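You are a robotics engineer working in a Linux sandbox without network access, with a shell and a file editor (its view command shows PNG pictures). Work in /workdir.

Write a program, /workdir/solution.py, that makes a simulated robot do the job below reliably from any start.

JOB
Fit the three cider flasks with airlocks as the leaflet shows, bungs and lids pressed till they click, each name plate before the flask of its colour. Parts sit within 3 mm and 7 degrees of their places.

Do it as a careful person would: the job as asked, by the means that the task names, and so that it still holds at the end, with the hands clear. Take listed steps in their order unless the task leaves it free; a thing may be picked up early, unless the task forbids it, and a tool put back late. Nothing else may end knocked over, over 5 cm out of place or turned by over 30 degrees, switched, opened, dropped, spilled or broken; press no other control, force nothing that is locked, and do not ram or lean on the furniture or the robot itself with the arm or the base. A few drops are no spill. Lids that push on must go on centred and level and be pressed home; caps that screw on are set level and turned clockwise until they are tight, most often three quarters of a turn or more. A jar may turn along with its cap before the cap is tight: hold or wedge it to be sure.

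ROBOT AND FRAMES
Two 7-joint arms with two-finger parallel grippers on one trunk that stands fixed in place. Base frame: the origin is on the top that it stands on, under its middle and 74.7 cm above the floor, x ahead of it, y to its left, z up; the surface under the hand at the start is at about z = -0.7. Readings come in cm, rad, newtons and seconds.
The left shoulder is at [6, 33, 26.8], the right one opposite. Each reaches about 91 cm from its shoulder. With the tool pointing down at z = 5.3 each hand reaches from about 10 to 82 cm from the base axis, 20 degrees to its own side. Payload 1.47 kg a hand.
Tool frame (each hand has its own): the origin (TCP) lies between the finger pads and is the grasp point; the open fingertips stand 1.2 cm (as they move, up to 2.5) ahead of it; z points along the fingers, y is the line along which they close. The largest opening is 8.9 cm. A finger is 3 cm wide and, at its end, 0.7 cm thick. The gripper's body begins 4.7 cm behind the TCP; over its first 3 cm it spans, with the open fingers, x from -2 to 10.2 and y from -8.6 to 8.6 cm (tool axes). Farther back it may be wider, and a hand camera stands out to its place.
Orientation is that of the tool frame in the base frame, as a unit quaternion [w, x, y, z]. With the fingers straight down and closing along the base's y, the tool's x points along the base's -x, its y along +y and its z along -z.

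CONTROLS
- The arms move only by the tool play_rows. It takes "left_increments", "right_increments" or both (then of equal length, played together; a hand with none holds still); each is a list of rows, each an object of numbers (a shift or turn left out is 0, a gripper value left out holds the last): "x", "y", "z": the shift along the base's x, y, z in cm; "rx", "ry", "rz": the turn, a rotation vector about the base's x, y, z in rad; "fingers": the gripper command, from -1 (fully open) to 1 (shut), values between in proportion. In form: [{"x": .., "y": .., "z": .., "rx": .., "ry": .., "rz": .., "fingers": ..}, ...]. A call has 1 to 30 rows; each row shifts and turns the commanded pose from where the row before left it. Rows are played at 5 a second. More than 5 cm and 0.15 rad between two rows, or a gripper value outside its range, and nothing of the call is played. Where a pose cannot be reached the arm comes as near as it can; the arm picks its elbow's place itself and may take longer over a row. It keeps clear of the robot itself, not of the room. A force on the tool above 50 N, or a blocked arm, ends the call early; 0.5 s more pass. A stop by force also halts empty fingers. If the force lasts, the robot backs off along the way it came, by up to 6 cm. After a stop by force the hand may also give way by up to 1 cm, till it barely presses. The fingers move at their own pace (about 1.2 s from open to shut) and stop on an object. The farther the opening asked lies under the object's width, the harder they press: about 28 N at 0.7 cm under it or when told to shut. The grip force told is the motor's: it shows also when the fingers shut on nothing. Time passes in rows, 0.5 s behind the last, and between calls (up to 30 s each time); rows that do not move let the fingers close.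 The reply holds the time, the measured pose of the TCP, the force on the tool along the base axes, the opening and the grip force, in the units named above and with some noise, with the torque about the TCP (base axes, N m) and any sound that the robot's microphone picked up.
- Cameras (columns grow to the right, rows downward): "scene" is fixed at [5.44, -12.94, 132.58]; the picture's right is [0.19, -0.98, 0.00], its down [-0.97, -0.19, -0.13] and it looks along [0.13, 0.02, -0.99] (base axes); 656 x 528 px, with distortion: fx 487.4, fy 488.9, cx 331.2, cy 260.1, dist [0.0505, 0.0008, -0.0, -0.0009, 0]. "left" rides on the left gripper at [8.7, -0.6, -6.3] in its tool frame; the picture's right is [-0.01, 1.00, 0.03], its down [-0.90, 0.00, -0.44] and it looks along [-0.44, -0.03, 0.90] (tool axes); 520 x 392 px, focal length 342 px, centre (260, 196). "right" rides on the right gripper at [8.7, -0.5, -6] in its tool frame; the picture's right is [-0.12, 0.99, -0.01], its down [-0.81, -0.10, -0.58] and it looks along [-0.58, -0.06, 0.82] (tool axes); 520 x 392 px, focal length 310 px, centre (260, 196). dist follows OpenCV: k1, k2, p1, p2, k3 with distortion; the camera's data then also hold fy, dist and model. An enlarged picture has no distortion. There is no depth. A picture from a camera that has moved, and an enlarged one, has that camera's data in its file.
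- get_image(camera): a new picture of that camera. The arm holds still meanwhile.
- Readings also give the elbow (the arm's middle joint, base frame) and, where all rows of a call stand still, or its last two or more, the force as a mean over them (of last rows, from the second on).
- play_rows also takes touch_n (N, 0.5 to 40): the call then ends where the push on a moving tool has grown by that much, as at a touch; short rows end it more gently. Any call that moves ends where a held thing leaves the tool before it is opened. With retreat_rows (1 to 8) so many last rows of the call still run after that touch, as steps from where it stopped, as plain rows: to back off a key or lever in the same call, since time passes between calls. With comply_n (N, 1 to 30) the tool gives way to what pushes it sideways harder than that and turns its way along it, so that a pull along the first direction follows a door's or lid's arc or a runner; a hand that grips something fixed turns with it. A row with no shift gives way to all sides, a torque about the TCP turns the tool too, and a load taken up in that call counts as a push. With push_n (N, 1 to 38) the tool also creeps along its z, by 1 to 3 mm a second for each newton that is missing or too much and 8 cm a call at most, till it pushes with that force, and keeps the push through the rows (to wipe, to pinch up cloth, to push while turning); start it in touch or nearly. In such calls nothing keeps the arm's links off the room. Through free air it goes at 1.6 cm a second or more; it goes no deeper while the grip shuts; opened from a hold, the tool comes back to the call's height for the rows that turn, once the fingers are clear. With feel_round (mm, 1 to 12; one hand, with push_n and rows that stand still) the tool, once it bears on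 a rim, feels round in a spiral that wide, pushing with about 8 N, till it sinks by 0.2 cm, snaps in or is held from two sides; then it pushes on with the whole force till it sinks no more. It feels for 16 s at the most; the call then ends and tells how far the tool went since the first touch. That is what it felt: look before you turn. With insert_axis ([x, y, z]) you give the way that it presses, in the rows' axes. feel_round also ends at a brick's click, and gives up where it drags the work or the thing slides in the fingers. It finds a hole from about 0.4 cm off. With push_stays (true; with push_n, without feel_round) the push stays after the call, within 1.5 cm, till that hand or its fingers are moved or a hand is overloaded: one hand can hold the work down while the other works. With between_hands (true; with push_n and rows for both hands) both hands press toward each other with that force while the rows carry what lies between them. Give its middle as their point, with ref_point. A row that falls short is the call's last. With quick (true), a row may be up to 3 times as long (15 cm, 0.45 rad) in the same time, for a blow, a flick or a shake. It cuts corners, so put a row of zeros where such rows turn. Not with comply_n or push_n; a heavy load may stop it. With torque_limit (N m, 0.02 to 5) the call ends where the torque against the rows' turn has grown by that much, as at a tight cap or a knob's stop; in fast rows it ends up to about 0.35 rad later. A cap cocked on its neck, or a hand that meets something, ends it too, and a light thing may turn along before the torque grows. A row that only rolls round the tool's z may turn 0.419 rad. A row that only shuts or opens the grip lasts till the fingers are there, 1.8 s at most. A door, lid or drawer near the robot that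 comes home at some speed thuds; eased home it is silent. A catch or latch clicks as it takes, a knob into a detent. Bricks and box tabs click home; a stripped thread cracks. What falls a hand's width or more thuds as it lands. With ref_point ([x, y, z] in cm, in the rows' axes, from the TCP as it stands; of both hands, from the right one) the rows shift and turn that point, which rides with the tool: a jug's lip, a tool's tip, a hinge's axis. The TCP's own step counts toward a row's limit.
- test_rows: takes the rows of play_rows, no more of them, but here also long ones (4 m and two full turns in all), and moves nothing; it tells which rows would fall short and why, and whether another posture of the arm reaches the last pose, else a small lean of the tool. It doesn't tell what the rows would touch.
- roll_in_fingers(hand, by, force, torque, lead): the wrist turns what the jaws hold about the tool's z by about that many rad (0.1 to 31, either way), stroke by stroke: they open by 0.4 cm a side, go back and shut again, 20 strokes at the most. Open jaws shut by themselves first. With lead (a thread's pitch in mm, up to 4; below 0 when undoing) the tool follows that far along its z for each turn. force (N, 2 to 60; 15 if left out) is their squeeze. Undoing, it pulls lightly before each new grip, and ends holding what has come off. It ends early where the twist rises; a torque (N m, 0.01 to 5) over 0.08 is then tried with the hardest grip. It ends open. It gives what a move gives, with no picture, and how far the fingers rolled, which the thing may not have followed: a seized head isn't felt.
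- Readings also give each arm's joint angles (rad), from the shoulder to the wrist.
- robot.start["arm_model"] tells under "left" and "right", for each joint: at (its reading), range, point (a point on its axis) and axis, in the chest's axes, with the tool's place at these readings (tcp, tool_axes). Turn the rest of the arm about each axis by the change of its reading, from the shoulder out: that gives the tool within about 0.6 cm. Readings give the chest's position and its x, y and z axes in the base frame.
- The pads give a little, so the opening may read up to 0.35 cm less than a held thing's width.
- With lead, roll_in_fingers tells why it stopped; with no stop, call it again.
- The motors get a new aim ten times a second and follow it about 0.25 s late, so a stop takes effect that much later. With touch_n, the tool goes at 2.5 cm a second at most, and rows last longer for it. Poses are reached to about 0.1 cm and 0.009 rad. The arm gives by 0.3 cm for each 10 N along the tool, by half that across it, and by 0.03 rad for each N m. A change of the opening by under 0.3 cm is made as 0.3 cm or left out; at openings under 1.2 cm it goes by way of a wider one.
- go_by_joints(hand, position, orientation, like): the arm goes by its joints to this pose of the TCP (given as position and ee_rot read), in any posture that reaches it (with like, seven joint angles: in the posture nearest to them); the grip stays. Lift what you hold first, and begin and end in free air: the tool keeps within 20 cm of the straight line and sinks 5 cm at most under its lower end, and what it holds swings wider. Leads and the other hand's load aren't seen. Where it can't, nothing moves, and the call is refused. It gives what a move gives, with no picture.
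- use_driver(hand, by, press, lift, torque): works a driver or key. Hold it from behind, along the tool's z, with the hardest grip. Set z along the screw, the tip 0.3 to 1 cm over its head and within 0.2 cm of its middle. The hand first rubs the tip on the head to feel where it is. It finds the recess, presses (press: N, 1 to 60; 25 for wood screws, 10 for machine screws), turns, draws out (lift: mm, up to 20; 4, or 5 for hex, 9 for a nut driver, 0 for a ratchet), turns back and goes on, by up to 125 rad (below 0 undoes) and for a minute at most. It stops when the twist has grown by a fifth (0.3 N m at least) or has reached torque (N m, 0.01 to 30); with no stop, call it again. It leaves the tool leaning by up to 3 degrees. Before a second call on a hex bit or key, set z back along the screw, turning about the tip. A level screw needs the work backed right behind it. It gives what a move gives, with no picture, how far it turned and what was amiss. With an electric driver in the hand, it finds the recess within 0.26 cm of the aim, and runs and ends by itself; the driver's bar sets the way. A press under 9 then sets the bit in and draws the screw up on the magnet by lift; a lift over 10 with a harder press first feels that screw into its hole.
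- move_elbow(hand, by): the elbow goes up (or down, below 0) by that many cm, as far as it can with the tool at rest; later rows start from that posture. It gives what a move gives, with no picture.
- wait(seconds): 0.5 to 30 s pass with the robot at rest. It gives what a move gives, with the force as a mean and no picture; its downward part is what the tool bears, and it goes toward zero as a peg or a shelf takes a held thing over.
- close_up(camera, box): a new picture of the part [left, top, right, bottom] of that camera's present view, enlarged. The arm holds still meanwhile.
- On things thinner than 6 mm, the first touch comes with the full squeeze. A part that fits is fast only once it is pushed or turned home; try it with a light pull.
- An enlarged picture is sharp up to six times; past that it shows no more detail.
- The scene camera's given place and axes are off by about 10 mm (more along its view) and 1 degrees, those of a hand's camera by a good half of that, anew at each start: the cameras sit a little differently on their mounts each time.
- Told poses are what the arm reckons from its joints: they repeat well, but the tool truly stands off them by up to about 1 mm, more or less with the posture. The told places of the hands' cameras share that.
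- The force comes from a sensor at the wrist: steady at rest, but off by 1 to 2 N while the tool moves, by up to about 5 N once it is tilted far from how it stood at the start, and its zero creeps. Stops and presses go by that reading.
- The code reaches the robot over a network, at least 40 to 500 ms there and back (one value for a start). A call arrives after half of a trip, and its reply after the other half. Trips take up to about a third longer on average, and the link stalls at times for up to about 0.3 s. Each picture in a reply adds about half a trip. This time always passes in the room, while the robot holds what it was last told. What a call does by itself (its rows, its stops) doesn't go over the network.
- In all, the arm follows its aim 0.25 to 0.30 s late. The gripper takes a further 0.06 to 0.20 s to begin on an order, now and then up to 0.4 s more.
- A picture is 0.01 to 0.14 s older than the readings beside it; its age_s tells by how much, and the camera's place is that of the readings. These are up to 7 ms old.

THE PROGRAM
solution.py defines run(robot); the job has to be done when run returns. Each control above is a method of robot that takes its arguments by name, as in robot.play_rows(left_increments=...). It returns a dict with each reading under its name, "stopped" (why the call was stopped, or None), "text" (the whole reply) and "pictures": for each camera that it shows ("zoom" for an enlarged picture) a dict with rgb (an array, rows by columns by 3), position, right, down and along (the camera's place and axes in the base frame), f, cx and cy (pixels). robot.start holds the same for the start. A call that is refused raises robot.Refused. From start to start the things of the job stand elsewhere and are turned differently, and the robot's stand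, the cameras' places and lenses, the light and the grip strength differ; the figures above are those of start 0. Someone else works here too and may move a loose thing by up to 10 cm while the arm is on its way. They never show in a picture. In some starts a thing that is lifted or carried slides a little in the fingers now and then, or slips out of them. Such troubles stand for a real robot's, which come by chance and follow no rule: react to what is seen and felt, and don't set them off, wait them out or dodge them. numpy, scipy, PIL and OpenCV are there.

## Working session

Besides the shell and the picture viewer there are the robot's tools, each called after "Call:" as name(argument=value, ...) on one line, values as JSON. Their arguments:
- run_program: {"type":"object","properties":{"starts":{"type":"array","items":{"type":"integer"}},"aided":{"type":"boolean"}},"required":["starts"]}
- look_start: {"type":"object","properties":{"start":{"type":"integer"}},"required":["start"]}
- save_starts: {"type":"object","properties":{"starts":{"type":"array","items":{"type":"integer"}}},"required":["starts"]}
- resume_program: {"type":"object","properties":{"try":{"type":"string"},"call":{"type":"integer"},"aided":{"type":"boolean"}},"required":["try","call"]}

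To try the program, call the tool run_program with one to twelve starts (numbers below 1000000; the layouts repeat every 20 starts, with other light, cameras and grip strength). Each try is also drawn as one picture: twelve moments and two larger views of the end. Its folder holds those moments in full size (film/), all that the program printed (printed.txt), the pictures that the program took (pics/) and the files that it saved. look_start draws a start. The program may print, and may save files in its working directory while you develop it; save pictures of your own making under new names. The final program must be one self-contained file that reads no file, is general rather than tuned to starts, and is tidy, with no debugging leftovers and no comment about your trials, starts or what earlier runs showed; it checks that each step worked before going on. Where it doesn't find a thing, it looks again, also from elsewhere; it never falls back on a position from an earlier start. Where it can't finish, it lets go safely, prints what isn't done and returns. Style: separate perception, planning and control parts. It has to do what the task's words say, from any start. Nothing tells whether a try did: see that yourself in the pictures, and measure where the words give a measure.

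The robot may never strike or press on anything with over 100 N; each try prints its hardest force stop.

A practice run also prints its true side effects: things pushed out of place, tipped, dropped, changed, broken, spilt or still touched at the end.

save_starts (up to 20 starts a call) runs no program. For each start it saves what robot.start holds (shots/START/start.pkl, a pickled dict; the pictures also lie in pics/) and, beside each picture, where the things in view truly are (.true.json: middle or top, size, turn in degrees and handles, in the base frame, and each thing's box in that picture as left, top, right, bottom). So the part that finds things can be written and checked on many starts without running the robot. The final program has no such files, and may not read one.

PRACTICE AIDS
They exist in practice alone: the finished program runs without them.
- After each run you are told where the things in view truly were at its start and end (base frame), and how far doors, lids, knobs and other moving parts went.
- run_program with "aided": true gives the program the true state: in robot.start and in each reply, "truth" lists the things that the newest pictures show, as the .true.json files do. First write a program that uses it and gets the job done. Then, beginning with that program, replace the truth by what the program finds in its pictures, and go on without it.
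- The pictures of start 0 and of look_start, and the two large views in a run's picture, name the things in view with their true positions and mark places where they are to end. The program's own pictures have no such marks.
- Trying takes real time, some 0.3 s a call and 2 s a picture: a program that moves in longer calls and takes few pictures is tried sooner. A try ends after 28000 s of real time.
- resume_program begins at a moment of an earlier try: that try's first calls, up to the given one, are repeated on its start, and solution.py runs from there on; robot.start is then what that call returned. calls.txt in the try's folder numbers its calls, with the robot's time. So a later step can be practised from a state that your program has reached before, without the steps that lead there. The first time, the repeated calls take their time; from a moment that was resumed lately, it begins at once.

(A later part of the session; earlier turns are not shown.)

```bash
cd /workdir; cat src/40_control.py
```

```text
# ======================================================================================
# Control: the arms and their cameras
# ======================================================================================

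TOUCH = 4.0  # the least force that is told from the sensor's noise
LEAST_STIFFNESS = 10.0  # of an outstretched arm, in N for each cm
TOOL_STEP = 0.1  # the least by which the tool moves along an axis


class Setback(Exception):
    """A step did not work out; what comes next depends on what is then seen."""


class Refusal(Setback):
    """The robot has not begun a move."""


class Driver:
    """Moves one arm at a time, and keeps the other one out of its way."""

    def __init__(self, robot, world):
        self.robot, self.world = robot, world
        self.arms = [Arm(side, robot.start) for side in ("left", "right")]
        self.clicks = 0

    def other(self, arm):
        return self.arms[arm is self.arms[0]]

    def space(self, arm, opening, **details):
        return working_space(self.world, self.arms, arm, opening, **details)

    def call(self, control, **arguments):
        """Runs a control that moves, and takes in its readings."""
        try:
            reply = getattr(self.robot, control)(**arguments)
        except self.robot.Refused as refusal:
            raise Refusal(f"{control} was refused: {refusal}") from refusal
        self.clicks += any(sound in str(reply.get("heard")) for sound in ("snap", "click"))
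        for arm in self.arms:
            arm.read(reply)
        for arm in self.arms:
            if arm.load and not arm.is_gripping:  # the grip also slackens for a moment when a part slides
                arm.read(self.robot.wait(seconds=1.0))
            if arm.load and not arm.is_gripping:
                lost, arm.load = replace(arm.load, pose=arm.tool @ arm.load.pose), None
                self.world.lose(lost)
                raise Setback(f"the {lost.shape.name} has left the fingers")
        return reply

    def look(self, arm):
        picture = self.robot.get_image(camera=arm.side)["pictures"][arm.side]
        other = self.other(arm)
        return View(picture, arm, np.vstack([MAST, arm.link_spheres(arm.posture), other.spheres(other.posture)]))

    def play(self, arm, rows, **options):
        for first in range(0, len(rows), 30):
            reply = self.call("play_rows", **{f"{arm.side}_increments": rows[first:first + 30]}, **options)
            if reply["stopped"]:
                break
        return reply

    def set_fingers(self, arm, opening):
        self.play(arm, [{"fingers": float(np.clip(1 - 2 * opening / FULL_OPENING, -1, 1))}] * 2)

    def trace(self, arm, poses, **options):
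        """Takes the tool along a row of poses, from the first one. Returns whether nothing stopped it."""
        steps = [np.concatenate(difference(*pair)).tolist() for pair in itertools.pairwise(poses)]
        rows = [dict(zip(("x", "y", "z", "rx", "ry", "rz"), step)) for step in steps]
        return not self.play(arm, rows, **options)["stopped"]

    def move(self, arm, goal, stride=3.0, **options):
        """The same straight to a pose."""
        return self.trace(arm, [arm.tool, *straight_line(arm.tool, goal, stride)], **options)

    def ease(self, arm, goal):
        """The same slowly, and no farther than to a touch."""
        return self.move(arm, goal, 0.4, touch_n=TOUCH)

    def centre(self, arm, goal):
        """Nudges the tool about a pose until the held part stands right on its place, and stays there.

        The tool follows its aim in steps, which each end a little differently. The first nudges find out where
        these are taken. The aim is left half way between two, or the tool would step aside as the fingers open.
        """
        aim, lags, was_there = np.zeros(3), [], False
        for count in range(26):
            lags.append(arm.tool[:3, 3] - aim)
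            error = carried(goal, arm.load.middle) - carried(arm.tool, arm.load.middle)
            is_there = count > 1 and length(error[:2]) < 0.02 + 0.0025 * count and abs(error[2]) < TOOL_STEP
            is_held_up = length(aim) > 4 * TOOL_STEP
            if (is_there and was_there) or is_held_up:
                break
            if count <= 1:
                nudge = np.copysign(TOOL_STEP / 3, error)
            elif is_there:
                nudge = lags[-1] - (np.min(lags, axis=0) + np.max(lags, axis=0)) / 2
            else:
                nudge = 0.5 * error + 0.4 * TOOL_STEP * (-1) ** (count // 2) * Z
            aim, was_there = aim + nudge, is_there
            self.play(arm, [dict(zip("xyz", nudge.tolist()))])

    def arrive(self, arm, goal, gently=False, play=0.25):
        """Takes the tool through free air to a pose, and makes sure that it gets there."""
        for _ in range(3):
            unhindered = self.move(arm, goal, 0.5, touch_n=TOUCH) if gently else self.move(arm, goal)
            shift, turn = difference(arm.tool, goal)
            if length(shift) < play and length(turn) < 0.12 * play:
                return
            if not unhindered:
                break
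        raise Setback(f"the {arm.side} hand is held up {length(shift):.1f} cm from its aim")

    def reach(self, arm, goal, gently=False):
        """The same on the way down to a part or a place, noting the way back."""
        arm.way_back.append(arm.tool)
        self.arrive(arm, goal, gently)

    def back_out(self, arm, keep=0):
        """Retraces the way by which the hand has come down, but for its first so many legs."""
        for goal in arm.way_back[keep:][::-1]:
            self.arrive(arm, goal, play=0.8)
            arm.way_back.pop()

    def sink(self, arm, goal, force):
        """Goes straight down past the level of a pose until a force is met. Returns how far above it the tool ends.

        If the force is not met, what the arm has not followed of the move is taken back.
        """
        aim = at_level(arm.tool, goal[2, 3] - 0.4 - force / LEAST_STIFFNESS)
        if self.move(arm, aim, 0.25, touch_n=force):
            self.play(arm, [{"z": (arm.tool[2, 3] - aim[2, 3]).item() / 3}] * 3)
        return arm.tool[2, 3] - goal[2, 3]

    def swing(self, arm, posture):
        """Makes one joint motion. If it is refused, the tool is led along its track, provided the joints follow."""
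        arm.trail.append(arm.posture)
        sweep = np.linspace(arm.posture, posture, 2 + int(np.abs(posture - arm.posture).sum() / 0.05))
        track = arm.tool_at(sweep)
        x, y, z, w = Rotation.from_matrix(track[-1, :3, :3]).as_quat().tolist()
        try:
            unhindered = not self.call("go_by_joints", hand=arm.side, position=track[-1, :3, 3].tolist(),
                                       orientation=[w, x, y, z], like=posture.tolist())["stopped"]
        except Refusal:
            followed = arm.follow(arm.posture, track)
            if followed is None or length(followed - sweep).max() > 0.3:
                raise
            unhindered = self.trace(arm, track) and length(arm.posture - posture) < 0.6
        if not unhindered:
            raise Setback(f"the {arm.side} arm is held up on its way")

    def travel(self, arm, posture):
        """Takes an arm to a posture by its joints, at cruise level. If a leg is refused, it goes another way."""
        def is_untried(route):
            legs = itertools.pairwise([arm.posture, *route])
            return all(length(np.hstack(leg) - tried) > 0.5 for leg in legs for tried in refused)

        self.back_out(arm)
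        other, refused = self.other(arm), []
        space = Space(self.world, arm, other.spheres(other.posture), arm.opening, arm.load)
        routes = (next(filter(is_untried, space.routes(arm.posture, posture, arm.trail)), None) for _ in range(6))
        for route in filter(None, routes):
            try:
                for stop in route:
                    self.swing(arm, stop)
                return
            except Refusal:
                refused.append(np.hstack([arm.posture, stop]))
        arm.unreached.append(posture)
        raise Setback(f"the {arm.side} arm has no free way")

    def park(self, arm):
        if arm.way_back or np.abs(arm.posture - arm.parking).max() > 0.3:
            self.travel(arm, arm.parking)

    def withdraw(self):
        for arm in self.arms:
            with suppress(Setback):
                self.park(arm)

    def bring(self, arm, posture):
        self.park(self.other(arm))
        self.travel(arm, posture)

    def enter(self, visit):
        self.bring(visit.arm, visit.entry_posture)
        self.reach(visit.arm, visit.look)


# ======================================================================================
# Control: looking round
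# ======================================================================================

# Whence the rack is looked at: the bearing in its frame, the angle from the vertical, and the picture's top.
RACK_SIGHTS = np.radians([(0, 35, 90), (90, 40, 90), (180, 35, 90), (-90, 15, 0)])
MOST_LOOKS = 16  # in one search


class Scout:
    """Takes the pictures from which the world is known."""

    def __init__(self, driver):
        self.driver, self.world, self.arms = driver, driver.world, driver.arms
        self.losses_searched = 0

    def viewpoints(self, arms, *view):
        """Arms and postures for a view. Those come last that take the arm a long way round from its parking."""
        remote = []
        for arm in arms:
            space = self.driver.space(arm, arm.opening)
            for posture in space.viewpoints(*view)[:9:8]:
                if space.is_roundabout(arm.parking, posture):
                    remote.append((arm, posture))
                else:
                    yield arm, posture
        yield from remote

    def look_at(self, target, direction, distance, upward=np.zeros(3), arms=None):
        """A list with a view of a target by the handiest arm; it is empty if no arm can take one."""
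        arms = arms or sorted(self.arms, key=lambda arm: abs(length((target - arm.shoulder)[:2]) - 35))
        for arm, posture in self.viewpoints(arms, target, direction, distance, upward):
            with suppress(Setback):
                self.driver.bring(arm, posture)
                return [self.driver.look(arm)]
        return []

    def locate_rack(self):
        """Looks out from high up until the rack is found. Returns the views."""
        headings, views = {arm: min(arm.heading, 25) for arm in self.arms}, []
        for turn, pitch in ((0, -12), (35, -12), (0, -30), (0, 10), (70, -12)):
            for arm in sorted(self.arms, key=lambda arm: -arm.tool[2, 3]):
                with suppress(Setback):
                    self.driver.bring(arm, lookout(arm, headings[arm] + turn, pitch))
                    arm.parking = arm.parking if turn else arm.posture
                    views.append(self.driver.look(arm))
            self.world.rack = views and find_rack(views, self.arms, self.world.fixtures)
            if self.world.rack:
                return views
        raise Setback("the rack is not to be seen")

    def study_rack(self, views, swerve):
        """Adds views from all round the rack, and calibrates the cameras on it."""
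        rack = self.world.rack
        for arm in sorted(self.arms, key=lambda arm: -length(arm.shoulder - rack.middle)):
            for bearing, slant, top in RACK_SIGHTS:
                direction = np.cos(slant) * Z + np.sin(slant) * level_direction(bearing + swerve)
                direction, upward = np.array([direction, level_direction(top)]) @ rack.pose[:3, :3].T
                views += self.look_at(rack.middle, direction, 46, upward, [arm])
        self.world.rack = calibrate(rack, views, self.world.screens())

    def feel_bench(self, views):
        """Finds the height of the bench by touch, and makes the cameras agree with it."""
        driver, world, opening, height = self.driver, self.world, 2.0, 1.2
        for visit in itertools.islice(bench_visits(world, self.arms, opening, height), 3):
            with suppress(Setback):
                driver.set_fingers(visit.arm, opening)
                driver.enter(visit)
                driver.reach(visit.arm, visit.goal, gently=True)
                error = driver.sink(visit.arm, shifted(-height * Z) @ visit.goal, 1.5 * TOUCH)
                driver.back_out(visit.arm)
                if abs(error) < 0.7:
                    for thing in [world.rack, *world.loose]:
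                        thing.pose = shifted(error * Z) @ thing.pose
                    world.rack = calibrate(world.rack, views, world.screens(), rise=0.0)
                    for part in world.parts(*KINDS):
                        part.scale = world.rack.scale
                    return

    def survey(self):
        """Finds the rack and all that lies about. Returns the kind of name plate for each flask."""
        world = self.world
        world.fixtures = [Thing(ARM_FOOT, shifted(arm.shoulder * (1, 1, 0))) for arm in self.arms]
        world.fixtures.append(Thing(MAST_FOOT, np.eye(4)))
        views = self.locate_rack()
        world.fixtures.append(Thing(WALL, world.rack.pose))
        for arm in self.arms:
            arm.parking = parking(world, arm)
        for swerve in (0.0, 0.6, -0.6):
            self.study_rack(views, swerve)
            if plates := match_plates(views, world):
                self.search(list(views), FURNITURE)
                self.feel_bench(views)
                return plates
        raise Setback("the colours of the flasks can't be told apart")

    def search(self, views, furniture=()):
        """Looks over the bench until all parts, and any furniture asked for, are found or no place is left.

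        It begins with two looks at each place where something has lately gone missing.
        """
        def looks_at(place, radius=6):
            return sum(length(place - spot) < radius for spot in tried)

        world, known, tried = self.world, list(self.world.loose), []
        losses, self.losses_searched = world.losses[self.losses_searched:], len(world.losses)
        for count in range(MOST_LOOKS + 1):
            targets = [loss for loss in losses if looks_at(loss, 12) < 2]
            if not targets or count == MOST_LOOKS:
                doubtful = take_stock(world, views) if views else []
                world.admit([thing for thing in doubtful if thing.shape in KINDS and looks_at(thing.middle) > 2])
                wants_parts = any(map(world.missing, KINDS))
                unsure = [thing.middle for thing in doubtful
                          if world.missing(thing.shape) and looks_at(thing.middle) <= 2 * (thing.shape in KINDS)]
                unseen = least_seen(views, world, 2.5 if wants_parts else 1.0, tried, losses)
                targets = unsure + unseen if count % 3 < 2 else unseen + unsure
                if count == MOST_LOOKS or not (targets and any(map(world.missing, [*KINDS, *furniture]))):
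                    break
< truncated lines 307-324 >
...=====================
# Control: moving the parts
# ======================================================================================

SEATING_PLAY = 0.35  # how far above its place a part may seem to stop and still be in it
SEEN_PLAY = 0.5  # and how far from it it may seem to the camera
CENTRE_PLAYS = (0.18, 0.25)  # the same for a part that nothing centres: at first, and once it has been set anew
SEEN_TILT = 0.12
HELD_PRESS = 28.0  # with more than this, a part slides in the fingers
BEFORE_SLOT = 0.8  # how far in front of its slot a plate is stood to be gripped anew


class Fitter:
    """Carries out one transfer."""

    def __init__(self, driver, transfer):
        self.driver, self.world, self.transfer = driver, driver.world, transfer
        self.arm, self.kind, self.width = transfer.pick.arm, transfer.part.shape, transfer.grasp.width
        self.origin = transfer.pick

    def part_at(self, visit):
        """The part as it stands when the hand is at the goal of a visit."""
        return replace(self.transfer.part, pose=visit.goal @ inverse(self.transfer.grasp.pose))

    def has_room(self, visit, play):
        space = self.driver.space(self.arm, (self.width, self.width + play), ignore=[self.transfer.part])
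        return space.hand_room(np.array([visit.above, visit.goal])).min() > -HAND_MARGIN

    def look_at_part(self, expected):
        """Returns the part's pose as it is seen now, provided that it is near the expected one."""
        part = self.transfer.part
        follow_up(self.world, self.driver.look(self.arm), part)
        seen = replace(part, pose=nearest_spin(part, expected))
        is_gone = part not in self.world.loose or length(seen.corners - expected.corners).max() > 1.2
        if is_gone or seen.pose[:3, 2] @ expected.pose[:3, 2] < 0.97:
            raise Setback(f"the {self.kind.name} does not lie as it was seen")
        return seen.pose

    def take(self):
        """Comes down on the part, with a last look just before the fingers pass it, and grips it."""
        driver, arm, part = self.driver, self.arm, self.transfer.part
        driver.back_out(arm)
        driver.set_fingers(arm, self.width + PICK_PLAY)
        driver.enter(self.origin)
        planned = self.part_at(self.origin)
        pose = self.look_at_part(planned)
        self.origin = self.origin.moved(pose @ inverse(planned.pose))
        if not self.has_room(self.origin, PICK_PLAY):
            raise Setback(f"the fingers have no room beside the {self.kind.name}")
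        poses = np.array(straight_line(self.origin.look, self.origin.above, 0.5))
        driver.reach(arm, poses[part.distance(carried(poses, fingertip(arm.opening) * Z)) > 0.8][-1], gently=True)
        if not has_stayed(part, driver.look(arm), self.world):
            self.world.lose(part)
            raise Setback(f"the {self.kind.name} has been moved")
        driver.arrive(arm, self.origin.above, gently=True)
        driver.reach(arm, self.origin.goal, gently=True)
        self.world.loose.remove(part)
        self.grip(replace(part, pose=pose))

    def grip(self, part):
        """Closes the fingers on a part, which centres it between them."""
        driver, arm = self.driver, self.arm
        driver.set_fingers(arm, self.width - self.kind.squeeze)
        if not (arm.is_gripping and -0.8 < arm.opening - self.width < 0.45):
            self.world.lose(part)
            driver.set_fingers(arm, self.width + PICK_PLAY)
            raise Setback(f"the fingers have not closed on the {self.kind.name}")
        in_hand = inverse(arm.tool) @ part.pose
        arm.load = replace(part, pose=shifted(-replace(part, pose=in_hand).middle * Y) @ in_hand)

    def corrected(self, planned, view, held, at_rack):
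        """A visit, corrected by where a view shows the held part and, if it goes there, the rack."""
        self.arm.load = replace(held, pose=inverse(view.tool) @ held.pose)
        offset = rack_offset(view, self.world, held) if at_rack else np.eye(4)
        goal = offset @ self.part_at(planned).pose @ inverse(self.arm.load.pose)
        visit = planned.moved(goal @ inverse(planned.goal))
        visit.above = shifted(planned.above[:3, 3] - planned.goal[:3, 3]) @ goal
        if at_rack and not self.has_room(visit, PLACE_PLAY):
            raise Setback(f"the {self.kind.name} sits too far askew in the fingers")
        return visit

    def line_up(self, planned, at_rack):
        """Brings the held part over its place, as the camera sees both. Returns the corrected visit."""
        driver, arm = self.driver, self.arm
        driver.reach(arm, planned.above, gently=not at_rack)
        for _ in range(3):
            view = driver.look(arm)
            held = find_held(replace(arm.load, pose=view.tool @ arm.load.pose), view)
            visit = self.corrected(planned, view, held, at_rack)
            shift, turn = difference(arm.tool, visit.above)
            driver.move(arm, visit.above, 1.0)
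            if length(shift) < 0.4 and length(turn) < 0.05:
                break
        return visit

    def square_up(self, planned):
        """Stands a plate that is held by its faces on the board and grips it anew. Returns the corrected visit.

        The camera sees it edge-on, and can't tell how it has swung on the way.
        """
        driver, arm, seat = self.driver, self.arm, self.transfer.seat
        stand = planned.moved(shifted(self.kind.depth * seat.scale * Z - BEFORE_SLOT * seat.pose[:3, 1]))
        driver.reach(arm, stand.above)
        arm.way_back.append(arm.tool)
        driver.sink(arm, stand.goal, TOUCH)
        self.let_go()
        driver.move(arm, stand.goal, 1.0)
        self.grip(self.part_at(stand))
        view = driver.look(arm)
        return self.corrected(planned, view, find_standing(self.part_at(stand), view, self.world), at_rack=True)

    def let_go(self):
        self.arm.load = None
        self.driver.set_fingers(self.arm, max(self.width, self.arm.opening) + PLACE_PLAY)

    def set_down(self, planned):
        """Rests the part on the bench, or in the place from which it was taken."""
        driver, arm = self.driver, self.arm
        driver.enter(planned)
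        visit = self.line_up(planned, at_rack=False)
        arm.way_back.append(arm.tool)
        for _ in range(3):
            if driver.sink(arm, visit.goal, TOUCH) < SEATING_PLAY:
                break
        self.let_go()
        self.world.loose.append(self.part_at(planned))

    def lower(self, goal):
        """Lowers the held part, harder if it catches on a rim. Returns how far above its place it stops."""
        driver, arm = self.driver, self.arm
        driver.ease(arm, shifted((self.kind.depth + 0.4) * Z) @ goal)
        height = driver.sink(arm, goal, TOUCH)
        return height if height < SEATING_PLAY else driver.sink(arm, goal, 2 * TOUCH)

    def feel_in(self, goal):
        """Feels round with a held part that bears on a rim. Returns whether it has gone in."""
        arm, kind = self.arm, self.kind
        self.driver.play(arm, [{}] * 10, push_n=min(kind.press + 2, HELD_PRESS), feel_round=5, insert_axis=[0, 0, -1])
        return arm.tool[2, 3] - goal[2, 3] < max(SEATING_PLAY, 0.4 * kind.depth)

    def insert(self, planned):
        """Puts the held part into its place, feeling round for it if need be. Returns whether it is in."""
        driver, arm, kind = self.driver, self.arm, self.kind
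        goal = self.line_up(planned, at_rack=True).goal
        arm.way_back.append(arm.tool)
        if kind.let_go:
            if is_clear := driver.ease(arm, goal):
                driver.centre(arm, goal)
            return is_clear
        height = self.lower(goal)
        return height < SEATING_PLAY or (height < kind.depth + SEATING_PLAY and self.feel_in(goal))

    def insert_edge_on(self, planned):
        """The same for a plate that is held by its faces, which is tried at several places over its slot.

        If it stops half way in, it has swung in the fingers.
        """
        driver, arm, seat = self.driver, self.arm, self.transfer.seat
        visit, depth = self.square_up(planned), self.kind.depth * seat.scale
        for shift in (0.0, 0.3, -0.3, 0.6, -0.6, 0.0):
            goal = shifted(shift * seat.pose[:3, 0]) @ visit.goal
            over = shifted((depth + 0.7) * Z) @ goal
            driver.move(arm, at_level(arm.tool, over[2, 3]))
            arm.way_back[-1] = shifted(Z) @ over
            driver.move(arm, over, 0.5)
            height = self.lower(goal)
            if height < depth - 0.25:
                return height < SEATING_PLAY
        return height < depth + SEATING_PLAY and self.feel_in(goal)

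    def press_home(self):
        """Presses on the part's closed top with the fingertips."""
        driver, arm, part = self.driver, self.arm, self.transfer.seat
        opening, tool = 1.5, arm.tool
        corner = -PAD_WIDTH / 2 * np.clip(tool[2, 0] / 0.2, -1, 1)
        tip = carried(tool, (corner, 0, fingertip(opening)))
        tip[2] = Thing(finger_shape(opening), tool).corners[:, 2].min()
        touching = shifted(part.to_world(self.kind.height * Z) - tip) @ tool
        driver.arrive(arm, at_level(tool, touching[2, 3] + 1.2))
        arm.way_back[2:] = [arm.tool]
        driver.set_fingers(arm, opening)
        if arm.is_gripping:
            self.let_go()
            raise Setback(f"the {self.kind.name} stands too high to be pressed")
        driver.arrive(arm, shifted(1.2 * Z) @ touching)
        arm.way_back.append(arm.tool)
        driver.sink(arm, touching, self.kind.press)

    def check_seated(self):
        """Looks whether the part is in its seat; if not, it counts as loose or lost again."""
        seat = self.transfer.seat
        self.driver.back_out(self.arm, keep=1)
        found = find_seated(seat, self.driver.look(self.arm), self.world)
        if not found:
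            self.world.lose(seat)
            raise Setback(f"the {self.kind.name} is not where it was left")
        is_set_anew = bool(length(self.transfer.part.middle - seat.middle) < 1)
        is_off = length(found.middle - seat.middle) > (SEEN_PLAY if self.kind.press else CENTRE_PLAYS[is_set_anew])
        if self.kind.clicks or is_off or found.pose[2, 2] < np.cos(SEEN_TILT):
            self.world.loose.append(found)
            raise Setback(f"the {self.kind.name} is not home")

    def seat(self):
        """Puts the part into its seat, and makes sure that it is home: by its click if it has one."""
        def has_clicked():
            return self.kind.clicks and driver.clicks > clicks

        driver, arm, place = self.driver, self.arm, self.transfer.place
        driver.enter(place)
        clicks = driver.clicks
        insert = self.insert_edge_on if self.width < EDGE_ON_WIDTH else self.insert
        for _ in range(3):
            driver.back_out(arm, keep=1)
            if insert(place) or has_clicked():
                break
        else:
            raise Setback(f"the {self.kind.name} does not go into its place")
        if not (self.kind.let_go or has_clicked()):
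            driver.sink(arm, arm.tool, min(self.kind.press, HELD_PRESS))
        self.let_go()
        if self.kind.clicks and not has_clicked():
            with suppress(Setback):
                self.press_home()
        if not has_clicked():
            self.check_seated()


# ======================================================================================
# Control: the job
# ======================================================================================

FLASK_ORDER = (1, 0, 2)  # the middle flask is the hardest to get at once the others are fitted
ATTEMPTS = 6


class Job:
    """Works through the leaflet's steps."""

    def __init__(self, robot):
        self.world = World()
        self.driver = Driver(robot, self.world)
        self.scout = Scout(self.driver)

    def plan(self, kind, flask):
        """The next transfer towards filling a seat, or None.

        Parts that can't be got at may have been mistaken, as may a rest next to them; they are looked for anew.
        """
        world = self.world
        for _ in range(2):
            if len(world.losses) > self.scout.losses_searched or not world.parts(kind):
                self.scout.search([])
            transfer, parts = next_transfer(world, self.driver.arms, world.seat(kind, flask)), world.parts(kind)
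            if transfer or not parts:
                return transfer
            for thing in world.parts(kind, REST):
                if any(thing.distance(part.corners).min() < 6 for part in parts):
                    world.lose(thing)
        return None

    def attempt(self, transfer, flask):
        fitter = Fitter(self.driver, transfer)
        try:
            fitter.take()
            if transfer.seat:
                fitter.seat()
                self.world.fitted[fitter.kind, flask] = transfer.seat
                fitter.arm.shunned, fitter.arm.unreached = [], []
            else:
                fitter.set_down(transfer.place)
            self.driver.back_out(fitter.arm)
        except Setback as setback:
            print(f"Setback: {setback}.")
            fitter.arm.shunned.append(fitter.arm.posture)
            self.recover(fitter)

    def recover(self, fitter):
        """Puts back what is still held, and lifts the hand clear."""
        for _ in range(3):
            with suppress(Setback):
                if fitter.arm.load:
                    fitter.set_down(fitter.origin)
                self.driver.back_out(fitter.arm)
                return
        raise Setback(f"the {fitter.arm.side} hand can't be got clear")

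    def fill(self, kind, flask):
        for _ in range(ATTEMPTS):
            if (kind, flask) in self.world.fitted or not (transfer := self.plan(kind, flask)):
                break
            self.attempt(transfer, flask)

    def work(self):
        """Goes round the flasks twice in each step, as a seat may be easier to fill once other parts are gone."""
        plates = self.scout.survey()
        for flask in 2 * FLASK_ORDER:
            self.fill(plates[flask], flask)
        for step, kind in enumerate(AIRLOCK):
            for flask in 2 * FLASK_ORDER:
                if step == 0 or (AIRLOCK[step - 1], flask) in self.world.fitted:
                    self.fill(kind, flask)

    def report(self):
        undone = []
        for flask, where in enumerate(("left", "middle", "right")):
            for name, kinds in [("name plate", PLATES)] + [(kind.name, [kind]) for kind in AIRLOCK]:
                if not any((kind, flask) in self.world.fitted for kind in kinds):
                    undone.append(f"the {name} of the {where} flask")
        print("Not done: " + ", ".join(undone) + "." if undone else "All three flasks are fitted.")


def run(robot):
    job = Job(robot)
    try:
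        job.work()
    except Setback as setback:
        print(f"Giving up: {setback}.")
    job.driver.withdraw()
    job.report()
```

```bash
cd /workdir; cat src/27_parts.py src/28_near.py
```

```text
# ======================================================================================
# Perception: finding the parts
# ======================================================================================

LEAST_LIKENESS = 0.2
GOOD_LIKENESS = 0.38
SURE_LIKENESS = 0.52
MOUTH_DARKNESS = 0.5  # how much darker than its rim the mouth of a bell is at least
WOOD_SPREAD = (0.07, 0.1, 0.45)  # of the bench's tint
REST_ROLLS = turned(X, [0, np.pi / 2, np.pi])  # the rest stands on its foot, its side or its top


def on_bench(view, world):
    """The pixels that show where a part can lie, or one that is not known yet."""
    rays = view.rays
    spots = view.eye + rays * ((world.table + 1 - view.eye[2]) / np.minimum(rays[..., 2:], -0.05))
    inside = world.over_bench(spots)
    tall = [thing for thing in world.screens() if thing.shape not in (BLOCK, REST, RACK)]
    return inside & view.uncovered([*tall, replace(world.rack, shape=Shape("flasks", RACK.solids[1:]))])


def colour_chances(view, world):
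    """For each kind, the chance that a pixel has its colour and not that of the wood or of anything else."""
    def odds(tint, spread):
        return np.exp(-0.5 * length((tints - np.float32(tint)) / np.float32(spread)) ** 2)

    if not view.chances:
        tints, bench = view.tints, on_bench(view, world)
        wood = np.median(tints[bench] if bench.mean() > 0.02 else tints.reshape(-1, 3), axis=0)
        against = odds(wood, WOOD_SPREAD) + 0.02
        view.chances = {kind: 1 - against / (against + odds(kind.tint + wood * Z, kind.tint_spread)) for kind in KINDS}
    return view.chances


def likeness(part, views, world):
    """How well the views agree with a part's edges and colour, from 0 to 1."""
    inside, beside = [[0.0]], [[0.0]]
    for view in views:
        chances, seen = colour_chances(view, world)[part.shape], view.uncovered([])
        rim = int(view.zoom(part)) + 2
        inside.append(chances[seen & view.silhouette([part])])
        beside.append(chances[seen & view.silhouette([part], rim) & ~view.silhouette([part], 1)])
    colour = np.concatenate(inside).mean() * ramp(np.concatenate(beside).mean(), 1.1, 0.3)
    return support(part, views, world.things()) * np.sqrt(colour)


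def likely_spots(kind, views, masks, world):
    """Places over the bench where the views show a patch of a kind's colour."""
    frame, cells = shifted(MAP_CORNER + (world.table + 0.6 * kind.height) * Z), tuple(2 * MAP_SIZE)
    patches, weights = [], []
    for view, mask in zip(views, masks):
        plan = view.seen_from_above(colour_chances(view, world)[kind] * mask, frame, cells, 0.5)
        patches.append(np.maximum(cv2.GaussianBlur(plan, (0, 0), 3.0) - 1.5 * cv2.blur(plan, (25, 25)), 0))
        weights.append(view.seen_from_above(mask, frame, cells, 0.5))
    scores = mean_of_views(patches, weights) + 0.3 * np.max(patches, axis=0) - 0.04
    return [carried(frame, (column / 2, row / 2, 0)) for row, column in peaks_of(scores, 12, 9)]


def attitudes(kind):
    """The ways in which a part can rest, in groups that differ in tilt; the upright ones come first."""
    if not kind.is_round:
        return [turned(Z, full_circle(9) / 2), turned(Z, full_circle(3) / 4) @ turned(X, -np.pi / 2)]
    return [turned(Z, full_circle(10 if tilt % 180 else 1)) @ turned(X, -np.radians(tilt)) for tilt in (0, *kind.tilts)]


def best_views(thing, views, world, share=0.6):
    """The three sharpest views that show a good share of a thing."""
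    views = sorted(views, key=lambda view: -view.zoom(thing))
    showing = (view for view in views
               if view.shows(thing.corners).any() and share_shown(thing, [view], world.things()) > share)
    return list(itertools.islice(showing, 3))


def name_upright(plate, views):
    """A fallen plate, turned about its middle so that its name reads the right way up, if a view shows a face."""
    face = np.mgrid[-1.9:2:0.1, 0:1, -1.9:2:0.1].reshape(3, -1).T
    ink = np.zeros(len(face))
    for view in views:
        facing = unit(plate.to_local(view.eye))[1]
        points = plate.to_world(face + plate.shape.middle + np.copysign(0.4, facing) * Y)
        colours = sampled(view.rgb, view.project(points)[None])[0]
        ink += ramp(abs(facing), 0.2, 0.4) * length(colours - np.median(colours, axis=0))
    spins = turned(Y, full_circle(4))
    heights = face @ spins[:, :3, 2].T + plate.shape.middle[2]
    return turned_over(plate, spins[np.argmax(ink @ ramp(np.abs(heights - NAME_HEIGHT), 0.9, 0.3))])


def mouth_at_foot(bell, views):
    """A bell, turned end for end if that puts its foot where the views show its dark mouth."""
    rings, evidence = np.multiply.outer((0.4, 1.1), level_direction(full_circle(16))), 0.0
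    for view in views:
        facing = unit(view.eye - bell.middle) @ bell.pose[:3, 2]
        colours = sampled(view.rgb, view.project(bell.to_world(rings + BELL.height * (facing > 0) * Z)))
        middle, rim = np.median(tints_of(colours)[..., 2], axis=1)
        evidence += facing * ramp(abs(facing), 0.2, 0.5) * (rim - middle - MOUTH_DARKNESS)
    return turned_over(bell, turned(X, np.pi)) if evidence > 0 else bell


def right_way_round(part, views):
    """Settles which end of a part is which, where its outline does not tell."""
    if part.shape is BELL:
        return mouth_at_foot(part, views)
    return part if part.shape.is_round or is_upright(part) else name_upright(part, views)


def stands_free(plate, world):
    """Whether a plate stands on an edge, but not in a slot."""
    return abs(plate.pose[2, 1]) < 0.6 and abs(plate.corners[:, 2].min() - world.table - BLOCK_FLOOR) > 0.3


def floors_at(spot, is_standing_plate, world):
    """The heights at which a part can rest at a spot. A plate stands in the block, unless it has fallen beside it."""
    floors = {world.table, world.floor_at(spot)}
    if not is_standing_plate:
        return floors
    is_astray = world.losses and any(block.distance(spot[None]) > 2 for block in world.parts(BLOCK))
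    return {world.table + BLOCK_FLOOR} | (floors if is_astray else set())


def accounts(kind, spot, views, world):
    """For each tilt at which a part can rest, the one that best fits the views near a spot, and its likeness."""
    size = world.rack.scale
    views = best_views(resting(kind, size, np.eye(4), world.floor_at(spot), spot), views, world)
    for group in attitudes(kind) if views else ():
        floors = floors_at(spot, not kind.is_round and group[0, 2, 2] > 0.5, world)
        guesses = [resting(kind, size, attitude, floor, spot) for attitude in group for floor in floors]
        part, _ = best_fit(guesses, views, world.things(), sliding(0.9, 0.2 if len(group) > 1 else 0.0))
        if share_shown(part, views, world.things()) > 0.5:
            part = right_way_round(part, views)
            yield part, likeness(part, views, world)


def propped_up(guesses, views, world):
    """The best account of a part that lies askew on something or leans against it, and its likeness.

    Its height is left as guessed unless there are several views.
    """
    rise = 0.8 * (len(views) > 1)
    raised = [replace(guess, pose=shifted(height * Z) @ guess.pose) for guess in guesses for height in {0, 2 * rise}]
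    part, _ = best_fit(raised, views, world.things(), freedom([0.8 * X, 0.8 * Y, rise * Z], 0.25 * np.eye(3)))
    part = right_way_round(part, views)
    return part, likeness(part, views, world) * (part.corners[:, 2].min() > world.table - 0.4)


def part_at(kind, spot, views, world):
    """The part of a kind that the views show near a spot, and its likeness.

    In doubt it stands upright, unless something has gone missing nearby.
    """
    may_have_fallen = world.has_loss_near(spot)
    best, score, guesses = None, 0.0, []
    for part, like in accounts(kind, spot, views, world):
        guesses.append(part)
        if like > (1.3 if best and is_upright(best) and not may_have_fallen else 1.0) * score:
            best, score = part, like
        if score > SURE_LIKENESS and not may_have_fallen:
            break
    if may_have_fallen and LEAST_LIKENESS / 2 < score < SURE_LIKENESS:
        views = best_views(best, views, world)
        part, like = propped_up(guesses, views, world) if len(views) > 1 else (None, 0.0)
        if like > max(1.3 * score, GOOD_LIKENESS):
            return part, like
    return best, score


def parts_at_seats(kind, views, world):
    """The parts of a kind that lie on seats over which something has been lost, each with its likeness."""
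    found = {}
    for flask in range(len(FLASK_XS)):
        seat = world.seat(kind, flask)
        if (kind, flask) not in world.fitted and any(length((seat.middle - loss)[:2]) < 6 for loss in world.losses):
            if seen := best_views(seat, views, world, 0.4):
                part, like = propped_up([seat], seen, world)
                found |= {part: like} if like > LEAST_LIKENESS else {}
    return found


def explained(part, others, views):
    """Whether most of what the views show of a part is accounted for by others."""
    bodies = [view.silhouette([part]) for view in views]
    shared = sum((body & view.silhouette(others)).sum() for body, view in zip(bodies, views))
    return shared >= 0.45 * np.sum(bodies)


def find_parts(kinds, views, world):
    """The parts of some kinds that the views show besides the known ones, each with its likeness, the surest first."""
    masks = [on_bench(view, world) for view in views]
    found, kept = {}, {}
    for kind in sorted(kinds, key=lambda kind: (not kind.is_round, kind is CUP)):
        found |= parts_at_seats(kind, views, world)
        for spot in likely_spots(kind, views, masks, world):
            if not any(like > SURE_LIKENESS and length(part.middle - spot) < 2.5 for part, like in found.items()):
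                part, like = part_at(kind, spot, views, world)
                if like > LEAST_LIKENESS:
                    found[part] = like
    for part in sorted(found, key=found.get, reverse=True):
        if not explained(part, [*kept, *world.parts(*KINDS)], best_views(part, views, world, 0.4)):
            kept[part] = found[part]
    return kept


def furniture_guesses(shape, views, world):
    """Poses in which the leaflet, the block or the rest might stand."""
    size = world.rack.scale
    if shape is BLOCK:
        return [Thing(BLOCK, at_level(plate.pose, world.table) @ shifted(slot * size * X), size)
                for plate in world.parts(*PLATES) if is_upright(plate) for slot in BLOCK_SLOTS]
    if shape is LEAFLET:
        masks = [view.uncovered(world.screens()) for view in views]
        model = resting(LEAFLET, 1.0, world.rack.pose, world.table)
        guesses = outline_matches(model, views, masks, np.radians(np.arange(-30, 31, 3)))
    else:
        masks = [on_bench(view, world) & view.uncovered(world.screens()) for view in views]
        models = [resting(REST, size, roll, world.table) for roll in REST_ROLLS]
        guesses = itertools.chain(*zip(*(outline_matches(model, views, masks) for model in models)))
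    return [guess for guess in guesses if world.over_bench(0.7 * guess.corners + 0.3 * guess.middle).all()][:10]


def rests_around(rest, world):
    """Guesses all round a match for the rest, which may have been made on its shadow or on the wrong holes."""
    heading = turned(Z, np.arctan2(rest.pose[1, 0], rest.pose[0, 0]))
    return [resting(REST, rest.scale, heading @ roll, world.table, rest.middle + carried(heading, (along, across, 0)))
            for roll in REST_ROLLS for along in (-6.6, -3.3, 0, 3.3, 6.6) for across in (-4, -2, 0, 2, 4)]


def overlap(thing, other):
    """Whether a corner of one thing lies deep in the other, or a good share of the first one does."""
    deepest = min(other.distance(thing.corners).min(), thing.distance(other.corners).min())
    return deepest < -1 or np.mean(other.distance(thing.to_world(thing.shape.solids[0].core)) < 0.1) > 0.15


def contrast(thing, view):
    """How much a thing's tint differs from that of the wood round it, in units of the wood's own spread."""
    body, halo = view.silhouette([thing]), view.silhouette([thing], int(2 * view.zoom(thing)) + 1)
    return length((np.median(view.tints[body], axis=0) - np.median(view.tints[halo & ~body], axis=0)) / WOOD_SPREAD)


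def best_furniture(guesses, views, world):
    """The guess that fits best, with its likeness. It counts less if little seen, or coloured like the bench."""
    found, screens = {}, world.screens()
    for guess in guesses:
        is_leaflet = guess.shape is LEAFLET
        if seen := best_views(guess, views, world, 0.3 if is_leaflet else 0.5):
            thing, score = best_fit([guess], seen, screens, sliding(1.2, 0.05, growth=0.04 * is_leaflet), 1.5)
            if not any(overlap(thing, other) for other in screens):
                stands_out = np.mean([contrast(thing, view) for view in seen])
                sights = share_shown(thing, seen, screens)
                wooden = (0.85 + 0.35 * ramp(stands_out, 0.3, 0.6)) * sights / (sights + 0.5)
                found[thing] = score * (0.7 * ramp(stands_out, 0.5, 1.5) if is_leaflet else wooden)
    return dict(sorted(found.items(), key=lambda pair: -pair[1])[:1])


def find_furniture(shape, views, world):
    """The best match for the leaflet, the block or the rest, with its likeness."""
    found = best_furniture(furniture_guesses(shape, views, world), views, world)
    for _ in range(2 if found and shape is REST else 0):
        found = best_furniture([*found, *rests_around(*found, world)], views, world) or found
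    return found


def take_stock(world, views):
    """Adds to the world what the views surely show. Returns the doubtful things, the likeliest first."""
    found = {}
    for shapes in ([LEAFLET], KINDS, [BLOCK], [REST]):
        if wanted := [shape for shape in shapes if world.missing(shape)]:
            found |= find_parts(wanted, views, world) if shapes is KINDS else find_furniture(*wanted, views, world)
            world.admit([thing for thing, like in found.items() if like > GOOD_LIKENESS])
    return [thing for thing in sorted(found, key=found.get, reverse=True) if found[thing] <= GOOD_LIKENESS]


# ======================================================================================
# Perception: close looks
# ======================================================================================


def second_thoughts(part, like, view, world):
    """A part and its likeness, or another account of it that fits a close view clearly better."""
    rivals = dict(accounts(part.shape, part.middle, [view], world))
    askew, askew_like = propped_up([part, *rivals], [view], world)
    doubt = 1.5 if is_upright(part) and not world.has_loss_near(part.middle) else 1.15
    best = max([(part, 1.15 * like), *rivals.items(), (askew, askew_like / doubt)], key=lambda pair: pair[1])[0]
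    return best, likeness(best, [view], world)


def follow_up(world, view, wanted):
    """Corrects a wanted part and the things near it by a fresh view, and forgets those that are gone."""
    colour_chances(view, world)
    for thing in sorted(world.loose, key=view.zoom, reverse=True):
        needed = 0.25 if thing is wanted else 0.7
        if view.zoom(thing) > 10 and share_shown(thing, [view], world.screens()) > needed:
            is_part = thing.shape in KINDS
            can_turn = not (is_part and thing.shape.is_round and abs(thing.pose[2, 2]) > 0.8)
            seen, score = best_fit([thing], [view], world.screens(), sliding(0.4, 0.25 / thing.radius * can_turn))
            seen = right_way_round(seen, [view]) if thing is wanted else seen
            score = likeness(seen, [view], world) if is_part else score
            if thing is wanted and score < SURE_LIKENESS:
                seen, score = second_thoughts(seen, score, view, world.without(thing))
            if score < LEAST_LIKENESS:
                world.lose(thing)
            elif is_part:
                thing.pose = seen.pose


def has_stayed(part, view, world):
    """Whether a part is, for all that a view shows, where it was seen a moment ago."""
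    if share_shown(part, [view], world.screens()) < 0.25:
        return True
    colour_chances(view, world)
    seen, _ = best_fit([part], [view], world.screens(), sliding(0.3))
    return length(seen.middle - part.middle) < 0.6 and likeness(seen, [view], world) > LEAST_LIKENESS / 2


def squeezed(part, view):
    """A held part as it looks: the fingers flatten a rubber bung."""
    if part.shape is not BUNG:
        return part
    closing = inverse(part.pose) @ view.tool[:, 1]
    flattening = 1 - (view.arm.opening + PAD_GIVE) / np.ptp(part.corners @ view.tool[:3, 1])
    return replace(part, shape=BUNG.carried(np.eye(4) - flattening * np.outer(closing, closing)))


def find_held(part, view):
    """A part in the fingers, which may have slid or swung from where it was taken.

    The simplest account that fits is preferred. The size of a hard round part tells its distance, too.
    """
    if view.arm.opening < EDGE_ON_WIDTH:
        return part
    x, y, z = view.tool[:3, :3].T
    model, across = squeezed(part, view), unit(np.cross(y, part.middle - view.eye))
    steady, score = best_fit([model], [view], (), freedom([0.15 * across, 0.1 * y], 0.002 * np.eye(3)))
    slid, slid_score = best_fit([model], [view], (), freedom([0.6 * x, 0.1 * y, 0.6 * z], 0.002 * np.eye(3)))
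    swung, swung_score = best_fit([model, slid], [view], (), freedom([0.6 * x, 0.1 * y, 0.6 * z], [0.2 * y]))
    has_slid = slid_score > 1.2 * score or abs((steady.middle - model.middle) @ across) > 0.2
    held = slid if has_slid and slid_score > 0.95 * score else steady
    held = swung if swung_score > 1.2 * max(score, slid_score) else held
    if part.shape in (CUP, BELL, LID):
        held = settle(held, [view], (), freedom(0.3 * np.eye(3)), (2.5, 1.5, 1.2, 1.0))
    return replace(part, pose=held.pose)


def assembly(world):
    """The rack and what has been fitted to it, as one thing; the bells are hidden in their cups."""
    shapes = [RACK] + [kind.carried(shifted((FLASK_XS[flask], *kind.seat)))
                       for kind, flask in world.fitted if kind is not BELL]
    whole = Shape("assembly", [solid for shape in shapes for solid in shape.solids],
                  [mark for shape in shapes for mark in shape.marks])
    return replace(world.rack, shape=whole)


def find_standing(plate, view, world):
    """A plate that is known to stand upright between the fingers, but not how far along them."""
    colour_chances(view, world)
    along, across, _ = plate.pose[:3, :3].T
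    guesses = [replace(plate, pose=shifted(shift * along) @ plate.pose) for shift in (0.0, -0.8, 0.8)]
    return best_fit(guesses, [view], (), freedom([0.5 * along, 0.1 * across]))[0]


def find_seated(seat, view, world):
    """The part that a view shows at or next to a seat, or None. In doubt it stands upright."""
    colour_chances(view, world)
    offset = rack_offset(view, world, seat)
    expected = [replace(seat, pose=offset @ seat.pose)]
    part, score = best_fit(expected, [view], world.screens(), sliding(0.25))
    if seat.shape is not BELL:  # of which too little is in view to tell its height or tilt
        cocked, cocked_score = best_fit(expected, [view], world.screens(), freedom(0.3 * np.eye(3), 0.15 * np.eye(3)))
        part = cocked if cocked_score > 1.25 * score else part
    if likeness(part, [view], world) > LEAST_LIKENESS:
        return replace(part, pose=inverse(offset) @ part.pose)
    return None


def rack_offset(view, world, part):
    """The motion that takes the rack from where it is thought to be to where a view shows it behind a part.

    For a bell or a lid, only its cup counts. Down at the plates, too little is in view to tell the height.
    """
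    if part.shape in (BELL, LID):
        cups = [world.seat(CUP, flask) for flask in range(len(FLASK_XS))]
        landmark, free = min(cups, key=lambda cup: length(cup.middle - part.middle)), sliding(0.2)
    else:
        landmark = assembly(world)
        free = freedom(0.2 * np.eye(3), 0.004 * np.eye(3)) if part.shape in AIRLOCK else sliding(0.15, 0.004)
    return fit(landmark, [view], [part, *world.fixtures], free).pose @ inverse(landmark.pose)
```

```bash
cd /workdir; sed -n 300,326p src/40_control.py; cat dev/tr.sh dev/par.sh dev/tilt_test.py dev/drop_test.py; cat dev/x_dev.py
```

```text
                wants_parts = any(map(world.missing, KINDS))
                unsure = [thing.middle for thing in doubtful
                          if world.missing(thing.shape) and looks_at(thing.middle) <= 2 * (thing.shape in KINDS)]
                unseen = least_seen(views, world, 2.5 if wants_parts else 1.0, tried, losses)
                targets = unsure + unseen if count % 3 < 2 else unseen + unsure
                if count == MOST_LOOKS or not (targets and any(map(world.missing, [*KINDS, *furniture]))):
                    break
            tried.append(targets[0])
            away = unit((targets[0] - world.rack.middle) * (1, 1, 0))
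            views += self.look_at(targets[0], Z + 0.2 * away + 0.3 * level_direction(2.4 * count), 46)
        world.admit(doubtful)
        for plate in world.parts(*PLATES):
            if plate not in known and stands_free(plate, world):
                self.read_name(plate)
        self.driver.withdraw()

    def read_name(self, plate):
        """Looks at both faces of a plate that stands free, to tell on which of its edges."""
        views = [view for side in (1, -1) for view in self.look_at(plate.middle, Z + side * plate.pose[:3, 1], 46)]
        if views := best_views(plate, views, self.world):
            seen, _ = best_fit([plate], views, self.world.screens(), sliding(0.4, 0.1))
            plate.pose = name_upright(seen, views).pose


# ======================================================================================
# Control: moving the parts
# ======================================================================================
#!/bin/bash
# dev/tr.sh RUN [from-call] [to-call]: compact trace
grep -v "has_stayed True\|joints off\|take_stock views.*doubt \[\] *$\|set_fingers.* 0.[012] *$\|insert True\|# heard.*snap" $(ls /workdir/runs/$1*/{printed,trace}.txt 2>/dev/null | tail -1) | awk -v a=${2:-0} -v b=${3:-99999} '{ if ($1 ~ /^[0-9]+$/) c=$1; if (c>=a && c<=b) print }' | sed 's/ q\[.*//; s/ losses.*//; s/  */ /g; s/\[(.*array.*//; s/ clicks / c/; s/share /s/; s/like /l/; s/next_transfer ====//; s/ name plate//g; s/\[ /[/g; s/ \]/]/g; s/ side.*\]//; s/; the commanded.*//' | cut -c1-170
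#!/bin/bash
# dev/par.sh script : runs the script on layouts 0-9 and 10-19 in parallel
export OMP_NUM_THREADS=1 OPENBLAS_NUM_THREADS=1
timeout 560 python "$@" 0 1 2 3 4 5 6 7 8 9 > /workdir/tmp/p1.txt 2>&1 &
timeout 560 python "$@" 10 11 12 13 14 15 16 17 18 19 > /workdir/tmp/p2.txt 2>&1; wait; cat /workdir/tmp/p1.txt /workdir/tmp/p2.txt
from off import *
import time
np.set_printoptions(precision=2,suppress=True,linewidth=200)
def free_fit(part,views,world):
    tips=[turned(X,a) for a in (0,.45,-.45)]+[turned(Z,a) for a in (.45,-.45)]
    free=freedom(.6*np.eye(3),.2*np.eye(3))
    for tip in (.6,.4,.25,.12):
        tips=turned(tip*np.array([0*X,X,-X,Z,-Z]))
        part,s=best_fit([turned_over(part,t) for t in tips],views,world.screens(),freedom(1.5*tip*np.eye(3),tip/3*np.eye(3)))
    return part,s
cur=None
for run,c,name,tt,pt in pickle.load(open('/tmp/tilt.pkl','rb')):
    if run!=cur: R=Run(run); cur=run
    w=R.world(c); R.arms(c); v=R.view(c); colour_chances(v,w)
    p=[t for t in w.loose if t.shape.name==name][0]; T=[t for t in v.truth if t['name']==name][0]
    a,sa=best_fit([p],[v],w.screens(),sliding(.4,.25/p.radius)); t0=time.time()
    b,sb=free_fit(a,[v],w)
    nz=lambda p:np.degrees(np.arccos(abs(p.pose[2,1])))
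    print(run[-3:],c,'true',tt,'facing %.2f'%abs(unit(a.to_local(v.eye))[1]),'| flat',tl(a),a.middle-T['centre'],'%.2f l%.2f'%(sa,likeness(a,[v],w)),'| free',tl(b),'n%.0f'%nz(b),b.middle-T['centre'],'%.2f x%.2f'%(sb,sb/sa),'%.1fs'%(time.time()-t0))
"""share of dropped parts for which there is a plan"""
from off import *
import os
def samples(n,count=10):
    w,A,V=full_world(n); arms=list(A.values()); rng=np.random.default_rng(n); s=w.rack.scale
    for a in arms: a.posture=a.parking
    for k in range(count):
        W=replace(w,loose=list(w.loose),fitted={}); step=k%5; flask=rng.integers(3); kind=PLATES[flask] if step==0 else AIRLOCK[step-1]
        for st in range(step+1):
            for f in FLASK_ORDER:
                if st==step and f==flask: break
                kk=PLATES[f] if st==0 else AIRLOCK[st-1]; W.loose.remove(W.parts(kk)[0]); W.fitted[kk,f]=W.seat(kk,f)
        src=W.parts(kind)[0]; seat=W.seat(kind,flask)
        for p in W.parts(kind): W.loose.remove(p)
        if not Planner(W,arms,src).seating_grasps(seat): continue
        def pts(p): return p.to_world(np.vstack([kind.corners,0.5*kind.corners+0.5*kind.middle,kind.middle]))
        def free(p): return min(t.distance(pts(p)).min() for t in W.things())>-0.06 and W.over_bench(p.middle)
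        for _ in range(200):
            spot=src.middle+(seat.middle-src.middle)*rng.uniform(0,1)+rng.normal(size=3)*10
            att=turned(Z,rng.uniform(0,6.28))@turned(X,-np.radians(rng.choice([0,*kind.tilts,kind.tilts[0]] if kind.is_round and kind is not CUP else [90])))
            floor=W.floor_at(spot); p=resting(kind,s,att,floor,spot)
            if free(p) and floor<W.table+2 and all(abs(W.floor_at(c)-floor)<.2 for c in pts(p)[::7]): break
        how='free'
        if rng.uniform()<.5:
            d=level_direction(rng.uniform(0,6.28))*.2
            for _ in range(120):
                q=replace(p,pose=shifted(d)@p.pose)
                if not free(q) or abs(W.floor_at(q.middle)-floor)>.2: how='touch'; break
                p=q
        W.loose.append(p); yield k,W,arms,p,seat,how
if __name__=='__main__':
  for n in map(int,sys.argv[1:]):
    for k,W,arms,p,seat,how in samples(n):
        if os.environ.get('BAD') and f'{n},{k}' not in open('/workdir/tmp/bad.txt').read().split(): continue
        t=time.time(); out=[]; near=min(W.things([p]),key=lambda t:t.distance(p.corners).min())
        for _ in range(5):
            tr=next_transfer(W,arms,seat)
            if not tr: out.append('NONE'); break
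            out.append(f'{tr.pick.arm.side[0]}{tilt(tr.grasp)}')
            if tr.seat: break
            W.loose.remove(tr.part); W.loose.append(replace(tr.part,pose=tr.place.goal@inverse(tr.grasp.pose)))
        else: out.append('LOOP')
        print(n,k,p.shape.name,tl(p),how,W.rack.to_local(p.middle).round(1),near.shape.name,'%.1f'%near.distance(p.corners).min(),out,'%.0fs'%(time.time()-t),flush=True)
_run = run
def run(robot):
    import sys; sys.path.insert(0,'/workdir/dev')
    from rec import Rec, watchdog
    import trace_dev
    watchdog(2700); out=sys.stdout; sys.stdout=open('trace.txt','w')
    try:
        robot=Rec(robot); trace_dev.install(globals(),robot)
        try: _run(robot)
        finally: robot.save()
    finally:
        sys.stdout.close(); sys.stdout=out
        print(''.join(l for l in open('trace.txt') if l[0].isalpha()),end='')
```

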